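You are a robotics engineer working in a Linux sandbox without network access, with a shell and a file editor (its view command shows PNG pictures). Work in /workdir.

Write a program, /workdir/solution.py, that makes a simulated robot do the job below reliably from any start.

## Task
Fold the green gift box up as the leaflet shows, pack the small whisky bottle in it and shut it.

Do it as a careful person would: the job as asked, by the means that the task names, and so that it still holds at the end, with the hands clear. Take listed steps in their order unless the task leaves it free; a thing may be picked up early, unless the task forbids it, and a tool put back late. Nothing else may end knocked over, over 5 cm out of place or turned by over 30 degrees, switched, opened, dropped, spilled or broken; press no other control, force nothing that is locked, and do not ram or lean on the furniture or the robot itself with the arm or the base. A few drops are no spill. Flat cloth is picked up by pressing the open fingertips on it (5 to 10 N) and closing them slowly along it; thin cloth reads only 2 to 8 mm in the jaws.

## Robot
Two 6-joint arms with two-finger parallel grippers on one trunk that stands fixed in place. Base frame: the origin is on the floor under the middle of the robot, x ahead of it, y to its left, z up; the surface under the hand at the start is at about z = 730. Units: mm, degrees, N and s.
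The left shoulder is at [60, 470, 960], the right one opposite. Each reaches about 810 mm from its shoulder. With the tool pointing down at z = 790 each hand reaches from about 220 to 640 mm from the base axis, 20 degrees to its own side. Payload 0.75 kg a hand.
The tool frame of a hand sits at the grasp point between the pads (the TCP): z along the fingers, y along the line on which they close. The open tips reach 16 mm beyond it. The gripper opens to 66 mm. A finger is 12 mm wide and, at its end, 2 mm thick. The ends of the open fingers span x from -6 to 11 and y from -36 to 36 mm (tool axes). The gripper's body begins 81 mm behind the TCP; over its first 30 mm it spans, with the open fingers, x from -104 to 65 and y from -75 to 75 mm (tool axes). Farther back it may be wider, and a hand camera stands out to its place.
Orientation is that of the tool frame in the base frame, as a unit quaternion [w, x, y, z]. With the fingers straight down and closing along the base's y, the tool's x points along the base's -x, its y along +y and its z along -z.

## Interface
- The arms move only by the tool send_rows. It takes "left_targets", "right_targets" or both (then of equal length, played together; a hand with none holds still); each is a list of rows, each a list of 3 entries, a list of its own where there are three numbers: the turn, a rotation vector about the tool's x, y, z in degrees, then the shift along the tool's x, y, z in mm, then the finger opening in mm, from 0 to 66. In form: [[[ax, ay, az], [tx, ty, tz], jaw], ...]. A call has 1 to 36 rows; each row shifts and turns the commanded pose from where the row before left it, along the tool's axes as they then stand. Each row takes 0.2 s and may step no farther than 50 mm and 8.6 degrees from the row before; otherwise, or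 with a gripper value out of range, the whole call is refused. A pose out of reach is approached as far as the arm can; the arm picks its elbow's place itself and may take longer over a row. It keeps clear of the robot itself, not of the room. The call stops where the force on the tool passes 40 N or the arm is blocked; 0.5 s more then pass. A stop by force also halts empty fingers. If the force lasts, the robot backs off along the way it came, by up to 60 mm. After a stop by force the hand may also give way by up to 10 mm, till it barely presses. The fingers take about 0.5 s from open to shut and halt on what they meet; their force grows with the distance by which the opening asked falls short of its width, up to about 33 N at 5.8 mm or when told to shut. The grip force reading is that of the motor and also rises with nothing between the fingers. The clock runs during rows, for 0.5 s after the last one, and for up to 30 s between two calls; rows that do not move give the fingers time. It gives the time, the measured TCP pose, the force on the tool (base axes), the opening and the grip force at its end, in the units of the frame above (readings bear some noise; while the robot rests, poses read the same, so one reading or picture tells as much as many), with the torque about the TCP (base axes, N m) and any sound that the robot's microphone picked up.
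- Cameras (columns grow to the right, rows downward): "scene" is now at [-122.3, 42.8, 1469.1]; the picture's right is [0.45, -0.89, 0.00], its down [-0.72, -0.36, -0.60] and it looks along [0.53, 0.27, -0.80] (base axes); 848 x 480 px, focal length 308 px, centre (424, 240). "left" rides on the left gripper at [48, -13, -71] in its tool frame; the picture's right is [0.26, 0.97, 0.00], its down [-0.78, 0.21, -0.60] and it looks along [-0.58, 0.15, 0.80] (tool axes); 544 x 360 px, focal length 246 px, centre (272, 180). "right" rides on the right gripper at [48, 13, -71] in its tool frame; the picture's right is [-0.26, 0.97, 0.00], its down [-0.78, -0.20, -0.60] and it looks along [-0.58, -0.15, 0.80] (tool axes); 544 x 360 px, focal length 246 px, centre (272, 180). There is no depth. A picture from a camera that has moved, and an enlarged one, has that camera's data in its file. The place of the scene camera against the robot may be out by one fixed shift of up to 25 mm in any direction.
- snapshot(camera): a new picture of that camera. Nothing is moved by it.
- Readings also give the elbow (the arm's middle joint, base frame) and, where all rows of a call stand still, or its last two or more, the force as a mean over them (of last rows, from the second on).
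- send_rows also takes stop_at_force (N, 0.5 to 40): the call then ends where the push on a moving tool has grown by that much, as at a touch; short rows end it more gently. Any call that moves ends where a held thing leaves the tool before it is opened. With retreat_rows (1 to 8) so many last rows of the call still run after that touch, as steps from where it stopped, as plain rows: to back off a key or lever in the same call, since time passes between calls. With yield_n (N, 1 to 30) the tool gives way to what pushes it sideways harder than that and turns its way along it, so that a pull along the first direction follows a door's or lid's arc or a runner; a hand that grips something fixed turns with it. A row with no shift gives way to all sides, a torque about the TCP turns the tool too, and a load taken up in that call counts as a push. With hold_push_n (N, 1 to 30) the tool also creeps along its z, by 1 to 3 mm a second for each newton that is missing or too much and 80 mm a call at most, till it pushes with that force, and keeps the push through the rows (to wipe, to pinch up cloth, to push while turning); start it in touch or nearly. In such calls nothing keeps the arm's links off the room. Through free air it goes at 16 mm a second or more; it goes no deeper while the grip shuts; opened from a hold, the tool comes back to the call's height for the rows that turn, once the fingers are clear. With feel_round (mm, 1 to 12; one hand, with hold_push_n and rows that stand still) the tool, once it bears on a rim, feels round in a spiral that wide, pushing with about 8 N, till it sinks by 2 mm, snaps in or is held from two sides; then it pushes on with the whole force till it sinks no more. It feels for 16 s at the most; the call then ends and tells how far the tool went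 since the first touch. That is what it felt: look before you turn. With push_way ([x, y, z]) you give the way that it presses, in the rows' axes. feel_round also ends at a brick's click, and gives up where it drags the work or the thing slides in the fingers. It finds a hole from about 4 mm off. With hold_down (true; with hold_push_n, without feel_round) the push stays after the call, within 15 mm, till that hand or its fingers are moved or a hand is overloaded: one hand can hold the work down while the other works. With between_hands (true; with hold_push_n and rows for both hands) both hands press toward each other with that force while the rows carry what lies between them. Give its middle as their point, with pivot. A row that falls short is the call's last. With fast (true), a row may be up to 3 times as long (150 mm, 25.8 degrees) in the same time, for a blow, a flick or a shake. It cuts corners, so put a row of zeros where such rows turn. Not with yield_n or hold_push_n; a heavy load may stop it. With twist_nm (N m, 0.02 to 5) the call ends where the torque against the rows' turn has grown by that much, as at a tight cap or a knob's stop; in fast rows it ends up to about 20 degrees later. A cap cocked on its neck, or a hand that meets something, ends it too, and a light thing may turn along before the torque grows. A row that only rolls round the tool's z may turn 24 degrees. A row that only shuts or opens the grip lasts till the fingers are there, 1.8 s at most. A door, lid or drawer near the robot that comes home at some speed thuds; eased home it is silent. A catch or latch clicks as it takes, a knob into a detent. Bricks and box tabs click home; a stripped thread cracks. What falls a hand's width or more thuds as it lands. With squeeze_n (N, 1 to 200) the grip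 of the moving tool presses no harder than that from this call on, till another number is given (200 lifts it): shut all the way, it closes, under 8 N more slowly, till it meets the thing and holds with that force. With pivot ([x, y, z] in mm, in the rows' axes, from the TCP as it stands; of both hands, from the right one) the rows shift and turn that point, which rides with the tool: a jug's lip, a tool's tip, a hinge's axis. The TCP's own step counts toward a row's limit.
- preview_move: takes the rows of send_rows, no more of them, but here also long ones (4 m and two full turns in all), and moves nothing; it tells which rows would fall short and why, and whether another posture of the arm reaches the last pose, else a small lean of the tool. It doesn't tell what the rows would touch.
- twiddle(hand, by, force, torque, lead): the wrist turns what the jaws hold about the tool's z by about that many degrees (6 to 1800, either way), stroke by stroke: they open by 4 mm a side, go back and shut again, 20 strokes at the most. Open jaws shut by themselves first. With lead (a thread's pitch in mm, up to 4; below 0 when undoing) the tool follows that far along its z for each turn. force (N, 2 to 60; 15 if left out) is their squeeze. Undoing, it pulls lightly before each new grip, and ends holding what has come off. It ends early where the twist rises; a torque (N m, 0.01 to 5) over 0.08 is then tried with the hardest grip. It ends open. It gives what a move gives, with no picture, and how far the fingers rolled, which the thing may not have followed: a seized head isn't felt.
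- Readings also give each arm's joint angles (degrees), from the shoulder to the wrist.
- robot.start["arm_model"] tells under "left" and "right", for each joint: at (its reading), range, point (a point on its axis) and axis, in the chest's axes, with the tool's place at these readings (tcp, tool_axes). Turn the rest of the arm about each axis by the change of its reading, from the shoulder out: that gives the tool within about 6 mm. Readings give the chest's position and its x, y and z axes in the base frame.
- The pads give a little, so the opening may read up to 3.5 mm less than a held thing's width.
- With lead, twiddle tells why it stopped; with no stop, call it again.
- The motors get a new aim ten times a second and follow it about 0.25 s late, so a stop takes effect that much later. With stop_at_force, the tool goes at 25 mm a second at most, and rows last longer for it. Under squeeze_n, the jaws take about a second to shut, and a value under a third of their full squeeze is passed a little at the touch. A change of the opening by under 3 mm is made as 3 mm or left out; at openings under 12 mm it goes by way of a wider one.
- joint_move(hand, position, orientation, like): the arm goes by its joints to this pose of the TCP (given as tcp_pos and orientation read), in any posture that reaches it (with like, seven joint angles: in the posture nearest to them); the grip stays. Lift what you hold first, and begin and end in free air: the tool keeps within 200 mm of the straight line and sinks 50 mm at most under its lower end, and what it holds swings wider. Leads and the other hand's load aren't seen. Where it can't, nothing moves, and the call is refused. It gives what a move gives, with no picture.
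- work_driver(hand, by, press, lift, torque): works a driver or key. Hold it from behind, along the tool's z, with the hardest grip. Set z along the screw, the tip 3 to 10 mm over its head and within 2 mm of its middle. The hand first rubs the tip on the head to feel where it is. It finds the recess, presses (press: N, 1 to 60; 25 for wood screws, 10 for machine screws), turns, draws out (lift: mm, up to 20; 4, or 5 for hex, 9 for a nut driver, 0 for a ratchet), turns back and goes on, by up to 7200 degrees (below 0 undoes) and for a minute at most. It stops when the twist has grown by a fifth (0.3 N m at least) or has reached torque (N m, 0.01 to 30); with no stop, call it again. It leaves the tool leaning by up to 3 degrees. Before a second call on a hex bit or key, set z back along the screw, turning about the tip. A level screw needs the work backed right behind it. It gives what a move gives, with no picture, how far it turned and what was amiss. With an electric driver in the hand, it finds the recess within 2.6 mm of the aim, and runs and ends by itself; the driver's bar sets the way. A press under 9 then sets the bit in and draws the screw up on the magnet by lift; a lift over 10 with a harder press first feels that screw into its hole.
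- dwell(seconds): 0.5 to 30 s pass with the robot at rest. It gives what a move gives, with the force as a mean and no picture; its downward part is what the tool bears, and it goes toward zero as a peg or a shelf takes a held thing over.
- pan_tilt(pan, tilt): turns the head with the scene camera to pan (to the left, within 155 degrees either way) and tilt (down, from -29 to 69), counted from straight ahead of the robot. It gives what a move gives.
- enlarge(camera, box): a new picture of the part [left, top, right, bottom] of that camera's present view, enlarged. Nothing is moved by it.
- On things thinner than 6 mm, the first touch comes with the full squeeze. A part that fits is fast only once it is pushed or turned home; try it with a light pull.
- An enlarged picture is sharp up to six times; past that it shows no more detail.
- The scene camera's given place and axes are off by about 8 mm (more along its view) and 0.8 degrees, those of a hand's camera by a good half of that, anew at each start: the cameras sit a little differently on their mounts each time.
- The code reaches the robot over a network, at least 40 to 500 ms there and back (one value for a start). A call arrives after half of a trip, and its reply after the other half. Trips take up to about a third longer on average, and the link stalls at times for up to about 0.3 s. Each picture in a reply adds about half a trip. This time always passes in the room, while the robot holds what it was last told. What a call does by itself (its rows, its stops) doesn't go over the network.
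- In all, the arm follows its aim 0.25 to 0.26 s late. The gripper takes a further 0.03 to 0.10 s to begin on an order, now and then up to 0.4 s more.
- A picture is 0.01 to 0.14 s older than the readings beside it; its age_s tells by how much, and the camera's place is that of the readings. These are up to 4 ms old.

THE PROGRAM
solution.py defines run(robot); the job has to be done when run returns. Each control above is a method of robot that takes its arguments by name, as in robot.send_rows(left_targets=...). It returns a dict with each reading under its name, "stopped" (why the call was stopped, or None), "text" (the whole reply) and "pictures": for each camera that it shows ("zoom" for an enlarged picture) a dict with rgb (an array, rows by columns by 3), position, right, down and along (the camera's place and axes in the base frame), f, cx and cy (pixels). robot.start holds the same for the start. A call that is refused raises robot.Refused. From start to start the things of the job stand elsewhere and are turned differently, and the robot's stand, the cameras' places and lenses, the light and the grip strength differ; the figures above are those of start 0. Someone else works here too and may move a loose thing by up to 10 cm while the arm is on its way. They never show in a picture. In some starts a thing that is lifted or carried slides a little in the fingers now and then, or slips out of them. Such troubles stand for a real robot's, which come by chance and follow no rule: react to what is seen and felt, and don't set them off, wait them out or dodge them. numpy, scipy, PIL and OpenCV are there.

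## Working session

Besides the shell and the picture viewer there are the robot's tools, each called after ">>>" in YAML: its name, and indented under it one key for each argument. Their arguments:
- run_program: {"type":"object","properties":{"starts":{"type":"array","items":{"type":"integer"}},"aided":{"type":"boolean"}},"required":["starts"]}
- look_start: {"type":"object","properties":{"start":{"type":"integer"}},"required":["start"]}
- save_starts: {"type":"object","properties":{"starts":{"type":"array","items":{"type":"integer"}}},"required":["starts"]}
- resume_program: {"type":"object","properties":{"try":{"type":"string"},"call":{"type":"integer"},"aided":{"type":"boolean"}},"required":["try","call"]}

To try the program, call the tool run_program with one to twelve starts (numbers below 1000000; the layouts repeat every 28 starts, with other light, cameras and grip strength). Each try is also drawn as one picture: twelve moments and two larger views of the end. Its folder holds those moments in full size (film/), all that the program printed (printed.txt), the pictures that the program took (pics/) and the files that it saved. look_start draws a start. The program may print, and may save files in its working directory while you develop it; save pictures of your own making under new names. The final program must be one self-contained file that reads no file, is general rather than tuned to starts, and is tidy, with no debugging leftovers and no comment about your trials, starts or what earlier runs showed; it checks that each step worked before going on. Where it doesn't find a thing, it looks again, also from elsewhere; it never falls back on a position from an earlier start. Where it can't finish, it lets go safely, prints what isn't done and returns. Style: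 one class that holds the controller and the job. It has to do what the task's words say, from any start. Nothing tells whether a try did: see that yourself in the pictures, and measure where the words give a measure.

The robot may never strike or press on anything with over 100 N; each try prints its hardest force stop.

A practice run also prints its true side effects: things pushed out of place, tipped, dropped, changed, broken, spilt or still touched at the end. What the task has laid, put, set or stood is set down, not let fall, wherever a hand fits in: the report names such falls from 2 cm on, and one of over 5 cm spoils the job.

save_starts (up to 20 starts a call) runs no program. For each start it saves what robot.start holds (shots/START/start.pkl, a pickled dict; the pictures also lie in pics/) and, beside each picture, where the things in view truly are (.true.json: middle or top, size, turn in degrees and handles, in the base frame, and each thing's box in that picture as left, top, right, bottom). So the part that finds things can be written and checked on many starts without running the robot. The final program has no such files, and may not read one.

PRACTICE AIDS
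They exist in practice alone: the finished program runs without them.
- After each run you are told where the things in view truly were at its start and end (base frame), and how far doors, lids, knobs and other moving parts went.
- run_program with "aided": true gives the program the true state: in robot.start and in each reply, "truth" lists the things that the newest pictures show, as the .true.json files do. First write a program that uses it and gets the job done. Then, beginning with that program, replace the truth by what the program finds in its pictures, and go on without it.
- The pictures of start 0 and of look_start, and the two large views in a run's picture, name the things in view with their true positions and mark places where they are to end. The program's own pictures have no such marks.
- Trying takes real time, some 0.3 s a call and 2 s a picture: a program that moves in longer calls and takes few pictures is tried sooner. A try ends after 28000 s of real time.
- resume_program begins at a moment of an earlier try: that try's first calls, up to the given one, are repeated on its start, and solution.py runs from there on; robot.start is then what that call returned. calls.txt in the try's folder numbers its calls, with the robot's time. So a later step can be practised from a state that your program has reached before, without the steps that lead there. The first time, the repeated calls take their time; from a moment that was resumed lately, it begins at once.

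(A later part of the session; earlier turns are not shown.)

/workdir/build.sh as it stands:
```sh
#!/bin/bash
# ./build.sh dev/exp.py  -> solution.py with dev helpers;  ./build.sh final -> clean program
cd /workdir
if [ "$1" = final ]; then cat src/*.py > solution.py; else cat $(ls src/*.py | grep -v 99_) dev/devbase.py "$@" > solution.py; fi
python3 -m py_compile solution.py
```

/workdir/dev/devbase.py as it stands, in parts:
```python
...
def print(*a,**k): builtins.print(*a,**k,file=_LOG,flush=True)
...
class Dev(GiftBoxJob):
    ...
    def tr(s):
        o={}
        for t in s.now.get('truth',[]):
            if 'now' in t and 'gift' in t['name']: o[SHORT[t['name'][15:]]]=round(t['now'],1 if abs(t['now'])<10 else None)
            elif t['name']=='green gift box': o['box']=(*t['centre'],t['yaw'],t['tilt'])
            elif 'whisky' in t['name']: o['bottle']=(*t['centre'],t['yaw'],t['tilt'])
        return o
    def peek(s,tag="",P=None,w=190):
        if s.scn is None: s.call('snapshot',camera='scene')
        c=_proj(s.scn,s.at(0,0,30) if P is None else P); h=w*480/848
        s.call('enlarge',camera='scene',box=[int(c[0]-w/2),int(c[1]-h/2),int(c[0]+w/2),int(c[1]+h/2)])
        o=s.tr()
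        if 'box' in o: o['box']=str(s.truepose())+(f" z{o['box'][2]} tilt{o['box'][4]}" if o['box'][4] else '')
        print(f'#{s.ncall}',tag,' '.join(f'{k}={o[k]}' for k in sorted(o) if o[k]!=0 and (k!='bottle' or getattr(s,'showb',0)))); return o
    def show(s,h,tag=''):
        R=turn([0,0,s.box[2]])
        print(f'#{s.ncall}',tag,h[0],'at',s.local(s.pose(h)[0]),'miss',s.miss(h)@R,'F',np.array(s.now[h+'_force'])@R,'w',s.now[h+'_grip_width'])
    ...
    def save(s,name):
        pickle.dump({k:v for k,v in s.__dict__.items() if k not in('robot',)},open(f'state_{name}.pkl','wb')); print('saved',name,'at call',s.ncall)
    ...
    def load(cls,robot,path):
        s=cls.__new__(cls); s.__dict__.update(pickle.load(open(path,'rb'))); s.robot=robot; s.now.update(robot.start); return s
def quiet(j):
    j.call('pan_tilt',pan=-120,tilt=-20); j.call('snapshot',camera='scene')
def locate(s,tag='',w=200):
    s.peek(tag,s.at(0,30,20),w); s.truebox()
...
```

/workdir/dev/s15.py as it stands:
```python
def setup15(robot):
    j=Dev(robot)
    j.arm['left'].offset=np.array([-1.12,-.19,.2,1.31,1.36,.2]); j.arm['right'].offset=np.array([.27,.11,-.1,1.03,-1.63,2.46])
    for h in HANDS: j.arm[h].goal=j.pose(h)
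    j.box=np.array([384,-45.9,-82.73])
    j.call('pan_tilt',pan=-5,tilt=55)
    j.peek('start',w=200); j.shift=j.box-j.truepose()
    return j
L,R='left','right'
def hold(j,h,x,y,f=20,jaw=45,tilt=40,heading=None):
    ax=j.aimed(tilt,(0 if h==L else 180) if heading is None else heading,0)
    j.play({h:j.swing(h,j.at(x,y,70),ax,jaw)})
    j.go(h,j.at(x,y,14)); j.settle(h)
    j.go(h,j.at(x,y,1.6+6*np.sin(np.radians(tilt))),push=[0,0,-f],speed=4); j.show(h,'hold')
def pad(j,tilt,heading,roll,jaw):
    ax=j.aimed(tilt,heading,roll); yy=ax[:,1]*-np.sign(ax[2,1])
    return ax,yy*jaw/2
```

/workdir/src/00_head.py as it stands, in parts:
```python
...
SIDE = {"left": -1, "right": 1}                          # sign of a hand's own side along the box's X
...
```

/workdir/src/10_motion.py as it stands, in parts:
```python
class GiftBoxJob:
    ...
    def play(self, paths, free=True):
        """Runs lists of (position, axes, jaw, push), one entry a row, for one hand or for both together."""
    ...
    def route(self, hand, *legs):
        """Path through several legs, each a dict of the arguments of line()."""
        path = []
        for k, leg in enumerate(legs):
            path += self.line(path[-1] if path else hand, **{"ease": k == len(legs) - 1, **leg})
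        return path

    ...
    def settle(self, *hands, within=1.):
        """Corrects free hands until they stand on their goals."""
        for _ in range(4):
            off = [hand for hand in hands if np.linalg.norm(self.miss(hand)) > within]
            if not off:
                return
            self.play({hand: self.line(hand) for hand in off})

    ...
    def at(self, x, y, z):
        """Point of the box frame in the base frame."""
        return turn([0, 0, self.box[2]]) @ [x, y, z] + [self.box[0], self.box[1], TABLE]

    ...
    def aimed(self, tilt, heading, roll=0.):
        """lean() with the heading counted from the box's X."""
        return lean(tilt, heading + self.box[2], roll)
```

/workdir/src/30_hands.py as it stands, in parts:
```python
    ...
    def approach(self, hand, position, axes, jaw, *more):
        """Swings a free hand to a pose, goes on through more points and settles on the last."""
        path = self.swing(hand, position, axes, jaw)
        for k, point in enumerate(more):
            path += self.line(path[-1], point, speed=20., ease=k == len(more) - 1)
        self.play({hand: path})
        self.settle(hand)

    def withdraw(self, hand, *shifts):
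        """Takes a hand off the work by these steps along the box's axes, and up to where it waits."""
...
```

View /tmp/m.png

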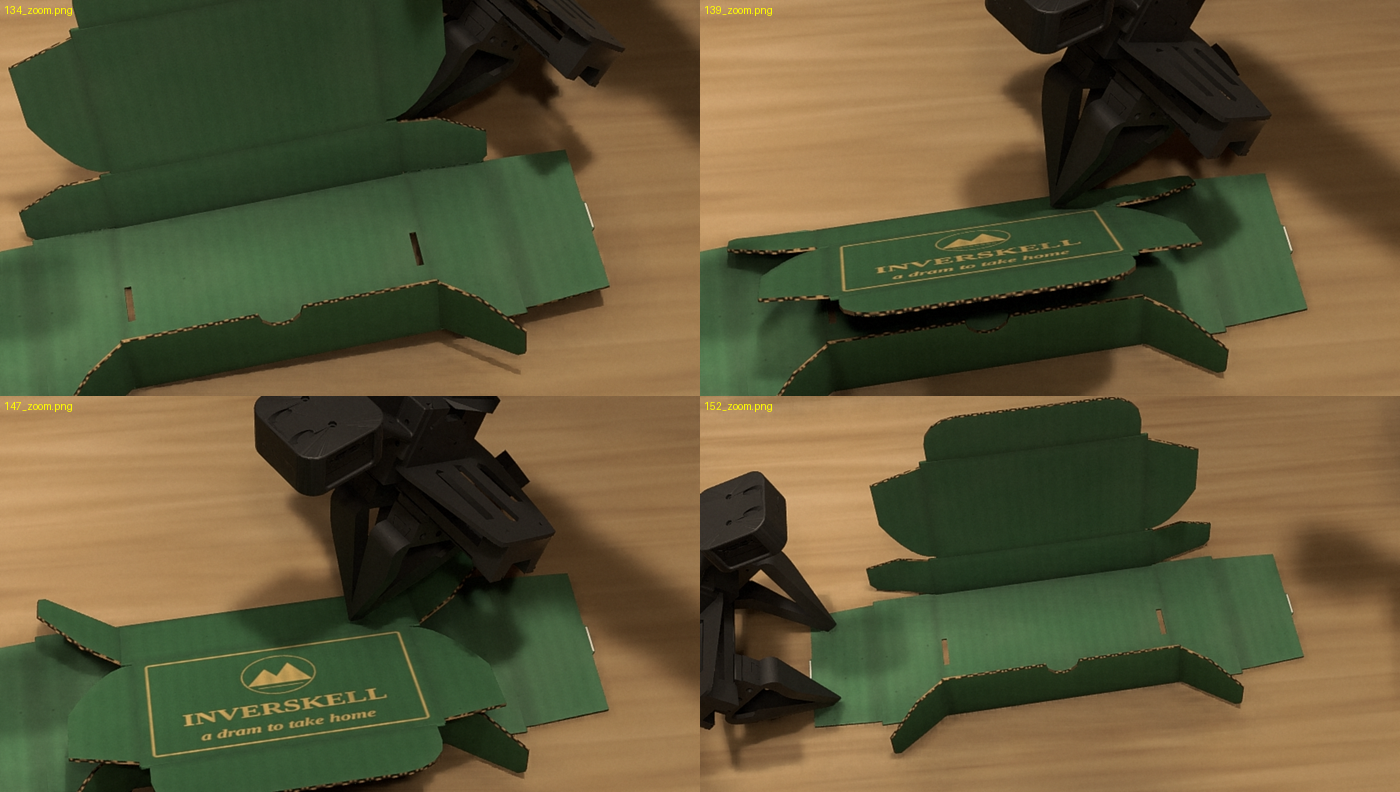

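```bash
cd /workdir && cat > src/50_sides.py <<'E'

    # ---------------------------------------------------------------- ears and side walls

    def fold_ear(self, hand, end, gap):
        """Sweeps an ear of the front (-1) or back (1) wall inward and pinches it toward that wall till `gap` is left."""
        side, jaw = SIDE[hand], 40.
        axes = self.aimed(54, 90 + 90 * side)

        def place(out, inward, z=17.):
            return self.at(side * (78.4 + out), end * (51 - inward + jaw / 2), z)

        self.approach(hand, place(80, -48, 110), axes, jaw, place(30, -48, 45), place(30, -48))
        sweep = [(30, 8), (27, 19), (17, 29), (0, 33), (-20, 32)]
        for point in sweep:
            self.play({hand: self.route(hand, dict(position=place(*point), speed=7.))}, free=False); print(point, self.tr()); self.show(hand)
        self.settle(hand)
        shut = self.at(side * 58.4, end * (51.8 - gap / 2), 17)
        self.play({hand: [(self.arm[hand].goal[0] * (1 - f) + shut * f, axes, jaw + f * (gap - jaw), np.zeros(3))
                          for f in np.r_[.25, .5, .75, 1, 1, 1]]}, free=False)
        self.peek('pinched', self.at(side*60,0,20),130); self.show(hand)
        self.play({hand: self.route(hand, dict(position=place(-20, 32), jaw=jaw, speed=4.),
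                                    dict(position=place(22, 32, 22), speed=8.), dict(position=place(50, 32, 70)))}, free=False)
E
cat > dev/e20.py <<'E'
def run(robot):
    j=Dev.load(robot,'/workdir/runs/029_start15/state_backB.pkl'); at=j.at
    j.fold_ear(R,-1,10); j.locate('front')
    j.fold_ear(R,1,10); j.withdraw(R,(10,0,20)); j.withdraw(L,(0,0,40)); j.locate('back'); j.save('earsR')
    j.hold(R,147,0,j.aimed(45,180),force=14); j.locate('held')
    j.fold_ear(L,-1,8); j.locate('front')
    j.fold_ear(L,1,12); j.withdraw(L,(-10,0,20)); j.withdraw(R,(0,0,40)); j.locate('back'); j.save('ears')
    quiet(j)
E
sed -i "s/        return o$/        return o/" dev/devbase.py
python3 - <<'E'
s=open('/workdir/src/50_sides.py').read()
s=s.replace("print(point, self.tr()); self.show(hand)","self.show(hand,self.brief())")
open('/workdir/src/50_sides.py','w').write(s)
s=open('/workdir/dev/devbase.py').read()
s=s.replace("    def peek(s","""    def brief(s,*keys):
        o=s.tr(); old=getattr(s,'_old',{}); s._old=o
        return ' '.join(f'{k}={v}' for k,v in sorted(o.items()) if k not in('box','bottle') and (k in keys or abs(v-old.get(k,v+9))>1.5))
    def peek(s""")
open('/workdir/dev/devbase.py','w').write(s)
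E
./build.sh dev/s15.py dev/e20.py && python3 dev/dry.py runs/029_start15/state_backB.pkl
```

```text
call 1 {'tees right': 0}
call 2 {'tees right': 0}
call 3 {'tees right': 1}
call 4 {'tees right': 6}
call 9 {'tees right': 4}
call 19 {'tees right': 6}
call 26 {'tees right': 0}
call 27 {'tees right': 0}
call 29 {'plate left': 0, 'tees right': 0}
call 30 {'plate left': 0, 'tees right': 0}
call 31 {'tees right': 0}
call 32 {'tees right': 0}
call 33 {'tees right': 0}
call 34 {'tees right': 0}
call 35 {'tees right': 0}
call 37 {'tees right': 0}
call 39 {'tees right': 0}
call 40 {'tees right': 0}
call 41 {'tees right': 0}
call 42 {'tees right': 0}
call 43 {'tees right': 0}
call 44 {'tees right': 0}
call 45 {'tees right': 0}
call 47 {'tees right': 0}
call 48 {'tees right': 0}
call 49 {'tees right': 0}
call 50 {'tees right': 0}
dry ok: calls 54 time 100
```

```bash
cd /workdir && ls && wc -l src/*.py dev/*.py
```

```text
__pycache__
build.sh
dev
ll
pics
runs
shots
showtruth.py
solution.py
src
start0
  105 src/00_head.py
  196 src/10_motion.py
  106 src/30_hands.py
   59 src/40_walls.py
   22 src/50_sides.py
   42 dev/blank.py
   63 dev/devbase.py
   53 dev/dry.py
   24 dev/e1.py
   23 dev/e10.py
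   20 dev/e11.py
   14 dev/e12.py
   10 dev/e13.py
   11 dev/e14.py
   18 dev/e15.py
    7 dev/e16.py
   21 dev/e17.py
   18 dev/e18.py
    6 dev/e19.py
   29 dev/e2.py
    8 dev/e20.py
   22 dev/e3.py
   19 dev/e4.py
   18 dev/e5.py
   19 dev/e6.py
   23 dev/e7.py
   14 dev/e8.py
   16 dev/e9.py
   24 dev/hand.py
   25 dev/kin.py
   69 dev/lib0.py
   13 dev/mont.py
    7 dev/off.py
   17 dev/s15.py
   16 dev/t1.py
   13 dev/t2.py
   36 dev/t3.py
   20 dev/t4.py
   17 dev/t5.py
   12 dev/t6.py
   20 dev/t7.py
 1275 total
```

```bash
cd /workdir && cat src/00_head.py src/10_motion.py
```

```text
"""Folds the green roll-end gift box, lays the whisky bottle in it and shuts the lid.

Lengths are in mm, angles in degrees. The box frame has its origin in the middle of the box's floor at table height,
X along the long side, Y toward the lid and Z up. A hand's pose is that of the point between its fingertips.
"""
from types import SimpleNamespace

import cv2
import numpy as np
from scipy.optimize import least_squares
from scipy.spatial.transform import Rotation

HANDS = ("left", "right")
SIDE = {"left": -1, "right": 1}                          # sign of a hand's own side along the box's X
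UP = np.array([0., 0., 1.])
TABLE = 730.
CARD = 1.6
TIP = 16.                                                # the fingertips reach this far beyond the TCP
JOINTS = [0, 1, 3, 4, 5, 6]                              # entries of a joint reading that move
FRICTION = np.array([.22, .70, .45, .15, .10, .35])      # degrees that a joint trails its command
SAG = np.array([0., -.4, .3, 0., -.2, 0.])               # degrees by which a command must lead against gravity
GIVE = np.array([.8, .216, .25, 3., 1.5, 5.])            # degrees that a joint yields per N m

# Right half of the flat blank's outline, from the front wall's notch round to the tuck flap.
OUTLINE = np.array([
    (0, -81.4), (7.8, -84.6), (11, -92.4), (78.4, -92.4), (78.4, -91), (100.5, -89.5), (124.5, -75), (124.5, -56),
    (121, -52.5), (122.8, -51), (122.8, -48.5), (167, -45.5), (167, 45.5), (122.8, 48.5), (122.8, 51), (121, 52.5),
    (124.5, 56), (124.5, 75), (100.5, 89.5), (78.4, 91), (78.4, 93), (72.6, 93), (72.6, 95), (81, 98), (90.5, 108),
    (105.3, 135.5), (105.3, 175.5), (72.6, 187), (72.6, 192.3), (67.8, 192.3), (67.8, 206), (65.5, 216), (57, 225.5),
    (46, 228.7), (0, 228.7)])


# Panels of the blank: the panel that each hangs on, the middle of its crease, and its outline when flat.
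PANELS = {
    "floor": (None, (0, 0), [(80.8, -51), (80.8, 51)]),
    "front": ("floor", (0, -51), [(0, -81.4), (7.8, -84.6), (11, -92.4), (78.4, -92.4), (78.4, -51)]),
    "back": ("floor", (0, 51), [(78.4, 51), (78.4, 93)]),
    "lid": ("back", (0, 93), [(72.6, 93), (72.6, 192.3)]),
    "tuck": ("lid", (0, 192.3), [(67.8, 192.3), (67.8, 206), (65.5, 216), (57, 225.5), (46, 228.7)])}
PANELS = {name: (parent, crease, half + [(-x, y) for x, y in half[::-1] if x])
          for name, (parent, crease, half) in PANELS.items()}
PANELS.update({
    f"{hand} {name}": (parent.format(hand), (side * crease[0], crease[1]), [(side * x, y) for x, y in outline[::side]])
    for hand, side in SIDE.items() for name, (parent, crease, outline) in {
        "front ear": ("front", (78.4, -72.5), [(78.4, -91), (100.5, -89.5), (124.5, -75), (124.5, -56), (121, -52.5),
                                               (78.4, -52.5)]),
        "back ear": ("back", (78.4, 72.5), [(78.4, 52.5), (121, 52.5), (124.5, 56), (124.5, 75), (100.5, 89.5),
                                            (78.4, 91)]),
        "outer": ("floor", (80.8, 0), [(80.8, -51), (122.8, -51), (122.8, 51), (80.8, 51)]),
        "top": ("{} outer", (122.8, 0), [(122.8, -48.5), (127.7, -48.2), (127.7, 48.2), (122.8, 48.5)]),
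        "inner": ("{} top", (127.7, 0), [(127.7, -48.2), (167, -45.5), (167, 45.5), (127.7, 48.2)]),
        "wing": ("lid", (72.6, 142), [(72.6, 95), (81, 98), (90.5, 108), (105.3, 135.5), (105.3, 175.5),
                                      (72.6, 187)])}.items()})


class Failed(Exception):
    """A step could not be done."""


def unit(v):
    v = np.asarray(v, float)
    return v / np.maximum(np.linalg.norm(v, axis=-1, keepdims=True), 1e-9)


def turn(vector):
    """Rotation matrix of a rotation vector in degrees."""
    return cv2.Rodrigues(np.radians(np.asarray(vector, float)))[0]


def turn_of(matrix):
    """Rotation vector in degrees of a rotation matrix."""
    return np.degrees(Rotation.from_matrix(matrix).as_rotvec())


def nearest_rotation(matrix):
    u, _, vt = np.linalg.svd(matrix)
    return u @ vt


def cross(a, b):
    return a[..., [1, 2, 0]] * b[..., [2, 0, 1]] - a[..., [2, 0, 1]] * b[..., [1, 2, 0]]


def lean(tilt, heading, roll=0.):
    """Tool axes with the fingers `tilt` off straight down toward `heading`; at roll 0 the hand camera is underneath."""
    return turn([0, 0, heading]) @ turn([0, 180 - tilt, 0]) @ turn([0, 0, roll])


def wrap(angle, period=360.):
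    return (angle + period / 2) % period - period / 2


def fold(angles):
    """Turn and shift that take each panel from the flat blank to its place at these crease angles."""
    places = {}
    for name, (parent, (x, y), _) in PANELS.items():
        rot, shift = places.get(parent, (np.eye(3), np.zeros(3)))
        if parent:
            crease, outward = np.array([x, y, CARD / 2]), np.array([np.sign(x), 0 if x else np.sign(y), 0])
            bend = turn(cross(outward, UP) * angles.get(name, 0.))
            rot, shift = rot @ bend, shift + rot @ (crease - bend @ crease)
        places[name] = rot, shift
    return places


class GiftBoxJob:
    """Controller for the two arms and the steps of the job."""

    def __init__(self, robot):
        self.robot = robot
        self.now = dict(robot.start)
        self.arm = {hand: self.new_arm(hand, robot.start["arm_model"][hand]) for hand in HANDS}
        for hand, arm in self.arm.items():
            arm.sent = self.reading(hand)
            arm.q = self.joints(hand)
            arm.goal = self.pose(hand)
        self.box = None

    # ---------------------------------------------------------------- kinematics

    def new_arm(self, hand, model):
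        chest = np.array(self.now["chest position"], float)
        axes = nearest_rotation(np.array(model["tool_axes"]).T)
        return SimpleNamespace(
            zero=np.array(model["at"])[JOINTS], limits=np.array(model["range"])[JOINTS],
            points=np.array(model["point"])[JOINTS] + chest, axes=unit(np.array(model["axis"])[JOINTS]),
            tip=np.array(model["tcp"]) + chest + TIP * axes[:, 2], tool=axes,
            offset=np.zeros(6), mount=np.zeros(6), bias=SAG.copy(), band=FRICTION.copy(), way=np.zeros(6),
            jaw=float(self.now[hand + "_grip_width"]), push=np.zeros(3))

    def chain(self, hand, q):
        """Fingertip, tool axes, and the joints' points and axes at the joint angles q."""
        arm = self.arm[hand]
        rot, shift, points, axes = np.eye(3), np.zeros(3), np.empty((6, 3)), np.empty((6, 3))
        for j in range(6):
            points[j], axes[j] = rot @ arm.points[j] + shift, rot @ arm.axes[j]
            rot = rot @ turn(arm.axes[j] * (q[j] - arm.zero[j]))
            shift = points[j] - rot @ arm.points[j]
        return rot @ arm.tip + shift, rot @ arm.tool, points, axes

    def solve(self, hand, position, axes, q):
        """Joint angles near q that reach a pose, and the miss in mm."""
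        low, high = self.arm[hand].limits.T
        for _ in range(50):
            tip, tool, points, spins = self.chain(hand, q)
            miss = np.r_[position - tip, 200 * cv2.Rodrigues(axes @ tool.T)[0].ravel()]
            if np.abs(miss).max() < .03:
                break
            jacobian = np.c_[cross(spins, tip - points), 200 * spins].T
            step = np.degrees(np.linalg.solve(jacobian.T @ jacobian + 16 * np.eye(6), jacobian.T @ miss))
            q = np.clip(q + step / max(1, np.abs(step).max() / 20), low, high)
        return q, np.abs(miss).max()

    def posture(self, hand, position, axes):
        """Joint angles that reach a pose with the elbow up and the wrist bent forward, or None."""
        arm, side = self.arm[hand], SIDE[hand]
        wrist = position - 216 * axes[:, 2] - arm.points[1]
        bend = np.degrees(np.arccos(min(np.linalg.norm(wrist) / 606, .98)))
        sink = np.degrees(np.arctan2(-wrist[2], np.hypot(*wrist[:2])))
        q = np.array([side * np.degrees(np.arctan2(wrist[1], wrist[0])), 78.8 + sink - bend, 11.2 + 2 * bend, 0, 0, 0])
        along = axes[:, 2] @ self.chain(hand, q)[1]
        q[3:5] = np.degrees([side * np.arctan2(along[1], along[0]), np.arccos(np.clip(along[2], -1, 1))])
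        q[5] = side * turn_of(self.chain(hand, q)[1].T @ axes)[2]
        q, miss = self.solve(hand, position, axes, np.clip(q, *arm.limits.T))
        return q if miss < 1 and (np.abs(q[[3, 5]]) < 172).all() else None

    def reading(self, hand):
        """Fingertip pose as the motors tell it."""
        w, x, y, z = self.now[hand + "_orientation"]
        axes = Rotation.from_quat([x, y, z, w]).as_matrix()
        return np.array(self.now[hand + "_tcp_pos"]) + TIP * axes[:, 2], axes

    def joints(self, hand):
        return self.solve(hand, *self.reading(hand), np.array(self.now[hand + "_joint angles"])[JOINTS])[0]

    def pose(self, hand):
        """Fingertip pose with the joints' offsets taken into account."""
        return self.chain(hand, self.joints(hand) + self.arm[hand].offset)[:2]

    # ---------------------------------------------------------------- motion

    def call(self, control, **arguments):
        reply = getattr(self.robot, control)(**arguments)
        self.now.update(reply)
        return reply

    def row(self, hand, position, axes, jaw, push):
        """Rows that bring a hand to a pose; the command leads each joint by its friction and by the push asked for."""
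        arm = self.arm[hand]
        q, miss = self.solve(hand, position, axes, arm.q + arm.offset)
        if miss > 5:
            raise Failed(f"the {hand} hand cannot reach {np.round(position)}")
        tip, _, points, spins = self.chain(hand, q)
        q = q - arm.offset
        moves = np.abs(q - arm.q) > .04
        arm.way = np.where(moves, np.sign(q - arm.q), arm.way)
        arm.q = np.where(moves, q, arm.q)
        lead = arm.bias + arm.way * arm.band + GIVE * (cross(spins, tip - points) @ push) / 1000
        aim, aim_axes = self.chain(hand, np.clip(q + lead, *(arm.limits + [.3, -.3]).T))[:2]
        sent, sent_axes = arm.sent
        shift = aim - TIP * aim_axes[:, 2] - (sent - TIP * sent_axes[:, 2])
        spin = turn_of(sent_axes.T @ aim_axes)
        count = int(max(np.linalg.norm(shift) // 49.5, np.linalg.norm(spin) // 8.5)) + 1
        arm.sent, arm.goal, arm.jaw, arm.push = (aim, aim_axes), (position, axes), jaw, push
        return [[(spin / count).tolist(), ((sent_axes @ turn(spin * k / count)).T @ shift / count).tolist(), float(jaw)]
                for k in range(count)]

    def play(self, paths, free=True):
        """Runs lists of (position, axes, jaw, push), one entry a row, for one hand or for both together."""
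        rows = {hand: [] for hand in paths}
        begin = {hand: self.joints(hand) for hand in paths}
        for hand in paths:
            if not self.arm[hand].push.any():
                self.arm[hand].q = begin[hand]
        for k in range(max(map(len, paths.values()))):
            for hand, path in paths.items():
                if k < len(path):
                    rows[hand] += self.row(hand, *path[k])
            for hand, own in rows.items():
                own += [[[0, 0, 0], [0, 0, 0], self.arm[hand].jaw]] * (max(map(len, rows.values())) - len(own))
        for k in range(0, max(map(len, rows.values())), 36):
            reply = self.call("send_rows", **{hand + "_targets": own[k:k + 36] for hand, own in rows.items()})
            if reply["stopped"]:
                for hand in paths:
                    arm = self.arm[hand]
                    arm.sent, arm.goal, arm.push = self.reading(hand), self.pose(hand), np.zeros(3)
                raise Failed(reply["stopped"])
        for hand in paths:
            arm = self.arm[hand]
            if free and not arm.push.any():
                q = self.joints(hand)
                short = np.clip(arm.q - q, -.8, .8) * (np.abs(arm.q - begin[hand]) > .1)
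                arm.bias += .6 * short
                arm.band = np.clip(arm.band + .15 * short * arm.way, .5 * FRICTION, 1.6 * FRICTION)

    def line(self, start, position=None, axes=None, jaw=None, push=None, speed=25., spin=6., ease=True):
        """Path from a path entry (or a hand's present goal) to a pose, at `speed` mm and `spin` degrees a row."""
        if isinstance(start, str):
            arm = self.arm[start]
            start = (*arm.goal, arm.jaw, arm.push)
        old, old_axes, old_jaw, old_push = start
        new = old if position is None else np.asarray(position, float)
        rotation = np.zeros(3) if axes is None else turn_of(old_axes.T @ axes)
        push = np.zeros(3) if push is None else np.asarray(push, float)
        rows = max(np.linalg.norm(new - old) / speed, np.linalg.norm(rotation) / spin,
                   np.linalg.norm(push - old_push) / 4, 1)
        parts = np.linspace(0, 1, int(np.ceil(rows)) + 1)[1:]
        if ease and np.linalg.norm(new - old) * parts[0] > 6:
            parts = np.r_[parts[:-1], 1 - .45 * parts[0], 1 - .15 * parts[0], 1]
        return [(old + f * (new - old), old_axes @ turn(f * rotation), old_jaw if jaw is None else jaw,
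                 old_push + f * (push - old_push)) for f in parts]

    def swing(self, hand, position, axes, jaw=None):
        """Path through free air along which the joints turn evenly, so that the wrist never meets its stops."""
        arm = self.arm[hand]
        begin, end = self.joints(hand) + arm.offset, self.posture(hand, position, axes)
        if end is None:
            raise Failed(f"the {hand} hand cannot reach {np.round(position)}")
        count = int(max(np.abs(end - begin).max() / 7, np.linalg.norm(position - arm.goal[0]) / 35)) + 1
        parts = np.r_[np.arange(1, count) / count, 1 - .45 / count, 1 - .15 / count, 1]
        path = []
        for f in parts:
            tip, tool = self.chain(hand, begin + f * (end - begin))[:2]
            tip[2] = max(tip[2], arm.goal[0][2] + f * (position[2] - arm.goal[0][2]))
            path.append((tip, tool, arm.jaw if jaw is None else jaw, np.zeros(3)))
        return path

    def route(self, hand, *legs):
        """Path through several legs, each a dict of the arguments of line()."""
        path = []
        for k, leg in enumerate(legs):
            path += self.line(path[-1] if path else hand, **{"ease": k == len(legs) - 1, **leg})
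        return path

    def go(self, hand, position=None, axes=None, jaw=None, free=True, **how):
        self.play({hand: self.line(hand, position, axes, jaw, **how)}, free)

    def miss(self, hand):
        return self.pose(hand)[0] - self.arm[hand].goal[0]

    def settle(self, *hands, within=1.):
        """Corrects free hands until they stand on their goals."""
        for _ in range(4):
            off = [hand for hand in hands if np.linalg.norm(self.miss(hand)) > within]
            if not off:
                return
            self.play({hand: self.line(hand) for hand in off})

    # ---------------------------------------------------------------- box frame

    def at(self, x, y, z):
        """Point of the box frame in the base frame."""
        return turn([0, 0, self.box[2]]) @ [x, y, z] + [self.box[0], self.box[1], TABLE]

    def local(self, point):
        return (np.asarray(point) - self.at(0, 0, 0)) @ turn([0, 0, self.box[2]])

    def aimed(self, tilt, heading, roll=0.):
        """lean() with the heading counted from the box's X."""
        return lean(tilt, heading + self.box[2], roll)
```

```bash
cd /workdir && cat src/30_hands.py src/40_walls.py src/50_sides.py
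```

```text
    # ---------------------------------------------------------------- ways of using a hand

    def spot(self, panel, x, y, out, angles):
        """Base-frame place of the flat blank's point (x, y), `out` mm off the panel's outer face, at these angles."""
        rot, shift = fold(angles)[panel]
        return self.at(*(rot @ [x, y, -out] + shift))

    def way(self, x, y, z):
        """Direction of the box frame in the base frame."""
        return turn([0, 0, self.box[2]]) @ [x, y, z]

    @staticmethod
    def lower_pad(point, axes, jaw):
        """Where a hand stands when the end of its lower finger's pad is at the point."""
        return point + axes[:, 1] * np.sign(axes[2, 1]) * jaw / 2

    def approach(self, hand, position, axes, jaw, *more):
        """Swings a free hand to a pose, goes on through more points and settles on the last."""
        path = self.swing(hand, position, axes, jaw)
        for k, point in enumerate(more):
            path += self.line(path[-1], point, speed=20., ease=k == len(more) - 1)
        self.play({hand: path})
        self.settle(hand)

    def withdraw(self, hand, *shifts):
        """Takes a hand off the work by these steps along the box's axes, and up to where it waits."""
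        if self.arm[hand].push[2] < -4:
            self.go(hand, push=-2 * UP)
        position, axes = self.pose(hand)
        self.arm[hand].goal = position, axes
        steps = position + np.cumsum([self.way(*shift) for shift in shifts], axis=0)
        self.play({hand: self.route(hand, *[dict(position=step, speed=20. if k else 8.) for k, step in enumerate(steps)])},
                  free=False)
        side = -SIDE[hand]
        self.play({hand: self.swing(hand, np.array([370., 250. * side, TABLE + 210]), lean(20, -70 * side))})

    def hold(self, hand, x, y, axes, jaw=60., force=22.):
        """Presses the blank on the table with both open fingertips."""
        self.approach(hand, self.at(x, y, 14) - 130 * axes[:, 2], axes, jaw, self.at(x, y, 14))
        self.go(hand, self.at(x, y, CARD + 6 * abs(axes[2, 0])), push=[0, 0, -force], speed=4.)

    def bear(self, hand, way, within=.7):
        """Pushes harder or less hard along a direction until a loaded hand stands on its goal."""
        for _ in range(5):
            short = -self.miss(hand) @ way
            if abs(short) < within:
                return
            self.go(hand, push=self.arm[hand].push + np.clip(.7 * short, -3, 3) * way)

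    def pry(self, hand, x, jaw):
        """Lifts the flat front wall's edge by the friction of one finger's pad.

        A stroke that slips over the edge leaves a small gap, which helps the next one."""
        axes, inward = self.aimed(10, 90, -90), self.way(0, 1, 0)
        edge = self.lower_pad(self.at(x, -92.4, 0), axes, jaw)
        self.approach(hand, edge - 5 * inward + 90 * UP, axes, jaw, edge - 5 * inward + 8 * UP)
        for attempt in range(12):
            self.go(hand, edge - 5 * inward + 5 * UP)
            self.settle(hand, within=1.5)
            self.play({hand: self.route(hand, dict(position=edge - 5 * inward, push=-2 * UP, speed=3.),
                                        dict(position=edge, push=4 * inward - 1.2 * UP, speed=1.5),
                                        dict(push=4 * inward - .6 * UP))})
            touch = self.pose(hand)[0]
            for ahead, height, speed in (.6, 10, .5), (4, 20, .7):
                self.go(hand, edge + ahead * inward + height * UP, push=4 * inward, speed=speed, ease=False)
                print('pry', attempt, (self.pose(hand)[0] - touch) @ turn([0, 0, self.box[2]]), self.tr().get('F'))
                if (self.pose(hand)[0] - touch) @ inward > ahead + 4:
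                    break
            else:
                return
            self.go(hand, edge - 10 * inward + 12 * UP, speed=5., free=False)
        raise Failed("no finger got under the front wall")

    def pinch_front(self, hand):
        """Takes the upright front wall between the fingers, with their tips on the table."""
        x, axes = 32 * SIDE[hand], self.aimed(22, 90 + 90 * SIDE[hand])
        self.approach(hand, self.at(x, -51, 8) - 110 * axes[:, 2], axes, 32., self.at(x, -51, 8) - 50 * axes[:, 2], self.at(x, -51, 8))
        self.play({hand: self.line(hand, jaw=0.) * 3})

    def press_front(self, hand, down):
        """Sets the pinched box down and holds its floor on the table with the finger that is inside the front wall."""
        self.go(hand, down, speed=6.)
        self.play({hand: self.line(hand, jaw=24.) * 3})
        self.go(hand, [*down[:2], TABLE + 3.5], push=-20 * UP, speed=3.)

    def drag(self, grips, goal):
        """Slides the box to the pose `goal` under the fingertips of one hand, or turns it too under those of both."""
        for hand, (x, y) in grips.items():
            self.hold(hand, x, y, lean(35, 55 * SIDE[hand]), jaw=12., force=9.)
        begin, paths = self.box, {hand: [] for hand in grips}
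        change = np.r_[goal[:2] - begin[:2], wrap(goal[2] - begin[2])]
        middle = np.mean([*grips.values()], axis=0)
        first = self.at(*middle, 0)
        self.box = begin + change
        last = self.at(*middle, 0)
        parts = np.linspace(0, 1, int(max(np.linalg.norm(last - first) / 10, abs(change[2]) / 4)) + 4)
        for hand in grips:
            position, axes = self.arm[hand].goal
            points = np.array([first + f * (last - first) + turn([0, 0, f * change[2]]) @ (position - first) for f in parts])
            for point, way in zip(points, unit(np.gradient(points, axis=0))):
                paths[hand].append((point, axes, 12., 4 * way - 9 * UP))
            paths[hand] += [paths[hand][-1], (*paths[hand][-1][:3], -9 * UP)]
        self.play(paths)
        for hand in grips:
            self.withdraw(hand, (0, 0, 40))

    # ---------------------------------------------------------------- front and back walls

    def raise_front(self):
        """Lifts the front wall and bends it well past upright, since the crease springs back by about half."""
        hand, x, jaw = "right", 30., 28.
        self.pry(hand, x, jaw)
        path = []
        for angle in np.r_[26:60:2, 60:160:5, 162]:
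            axes = self.aimed(np.interp(angle, [26, 55], [10, 28]), 90, -90)
            point = self.spot("front", x, -51 - np.interp(angle, [26, 50, 70], [41.4, 36, 34]), 0, {"front": angle})
            inward, across = turn([-angle, 0, 0])[:, 1:].T
            push = np.interp(angle, [26, 45, 70], [4, 2, 0]) * inward + angle / 55 * across
            path.append((self.lower_pad(point, axes, jaw), axes, jaw, self.way(*push)))
        self.play({hand: path})
        self.bear(hand, -UP)
        self.peek('front max'); self.show(hand)
        self.play({hand: [(*entry[:3], np.zeros(3)) for entry in path[-2:18:-2]]}, free=False)
        self.withdraw(hand, (0, -20, 10), (0, -20, 80))

    def lift_back(self):
        """Lifts the lid by a wing, close to the back wall, until that wall stays half up."""
        hand, jaw = "right", 34.
        axes = self.aimed(52, 170, 90)
        self.pinch_front("left")
        down = self.arm["left"].goal[0]
        self.go("left", down + 45 * UP, speed=6.)
        start, under = (self.lower_pad(self.at(x, 108, 3), axes, jaw) for x in (112, 74))
        self.approach(hand, start + self.way(30, 0, 100), axes, jaw, start + 10 * UP, start)
        self.go(hand, under, speed=5., free=False); self.peek('under', self.at(80,110,10),100); self.show(hand)
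        self.press_front("left", down); self.locate('held')
        path = []
        for angle in range(15, 96, 5):
            axes = self.aimed(55, np.interp(angle, [10, 95], [170, 188]), 100 - angle)
            point = self.spot("back", 74, 106, np.interp(angle, [15, 80], [8, 0]), {"back": angle})
            path.append((point + axes[:, 1] * jaw / 2, axes, jaw, np.zeros(3)))
        for k in range(0, len(path), 4):
            self.play({hand: path[k:k + 4]}, free=False); self.peek('lift', self.at(40,80,40),150); self.show(hand)
        self.play({hand: path[-2:3:-2]}, free=False)
        self.withdraw(hand, (35, 0, 14), (40, 0, 60))
        self.withdraw("left", (-15, 0, 40), (-15, 0, 40))

    def bend_back(self, begin, peak):
        """Pushes the back wall over to `peak` with the shut fingers."""
        def place(angle, off=0.):
            tilt, heading, x, y, out = (np.interp(angle, [45, 90, 125, 160], values) for values in (
                (56, 48, 40, 30), (186, 208, 208, 205), (72, 62, 45, 35), (101, 91, 87, 87), (12, 3, 3, 3)))
            push = self.way(*turn([angle, 0, 0])[:, 2]) * np.interp(angle, [60, 120, 160], [0, 2, 6]) * (not off)
            return self.spot("back", x, y, out + off, {"back": angle}), self.aimed(tilt, heading), 0., push

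        hand = "right"
        start, axes = place(begin, 10)[:2]
        self.approach(hand, start + self.way(75, 10, 90), axes, 0., start + self.way(45, 5, 16), start)
        path = [place(angle) for angle in np.linspace(begin, peak, int(peak - begin) // 5)]
        for k in range(0, len(path), 4):
            self.play({hand: path[k:k + 4]}, free=False); self.peek('bend', self.at(40,30,40),150); self.show(hand)
        self.bear(hand, self.way(*turn([peak, 0, 0])[:, 2])); self.peek('max', self.at(40,30,40),150); self.show(hand)
        self.play({hand: [place(angle, 1) for angle in np.linspace(peak, 75, 12)]}, free=False)
        self.withdraw(hand, (35, 20, 25), (40, 0, 60))

    # ---------------------------------------------------------------- ears and side walls

    def fold_ear(self, hand, end, gap):
        """Sweeps an ear of the front (-1) or back (1) wall inward and pinches it toward that wall till `gap` is left."""
        side, jaw = SIDE[hand], 40.
        axes = self.aimed(54, 90 + 90 * side)

        def place(out, inward, z=17.):
            return self.at(side * (78.4 + out), end * (51 - inward + jaw / 2), z)

        self.approach(hand, place(80, -48, 110), axes, jaw, place(30, -48, 45), place(30, -48))
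        sweep = [(30, 8), (27, 19), (17, 29), (0, 33), (-20, 32)]
        for point in sweep:
            self.play({hand: self.route(hand, dict(position=place(*point), speed=7.))}, free=False); self.show(hand,self.brief())
        self.settle(hand)
        shut = self.at(side * 58.4, end * (51.8 - gap / 2), 17)
        self.play({hand: [(self.arm[hand].goal[0] * (1 - f) + shut * f, axes, jaw + f * (gap - jaw), np.zeros(3))
                          for f in np.r_[.25, .5, .75, 1, 1, 1]]}, free=False)
        self.peek('pinched', self.at(side*60,0,20),130); self.show(hand)
        self.play({hand: self.route(hand, dict(position=place(-20, 32), jaw=jaw, speed=4.),
                                    dict(position=place(22, 32, 22), speed=8.), dict(position=place(50, 32, 70)))}, free=False)
```

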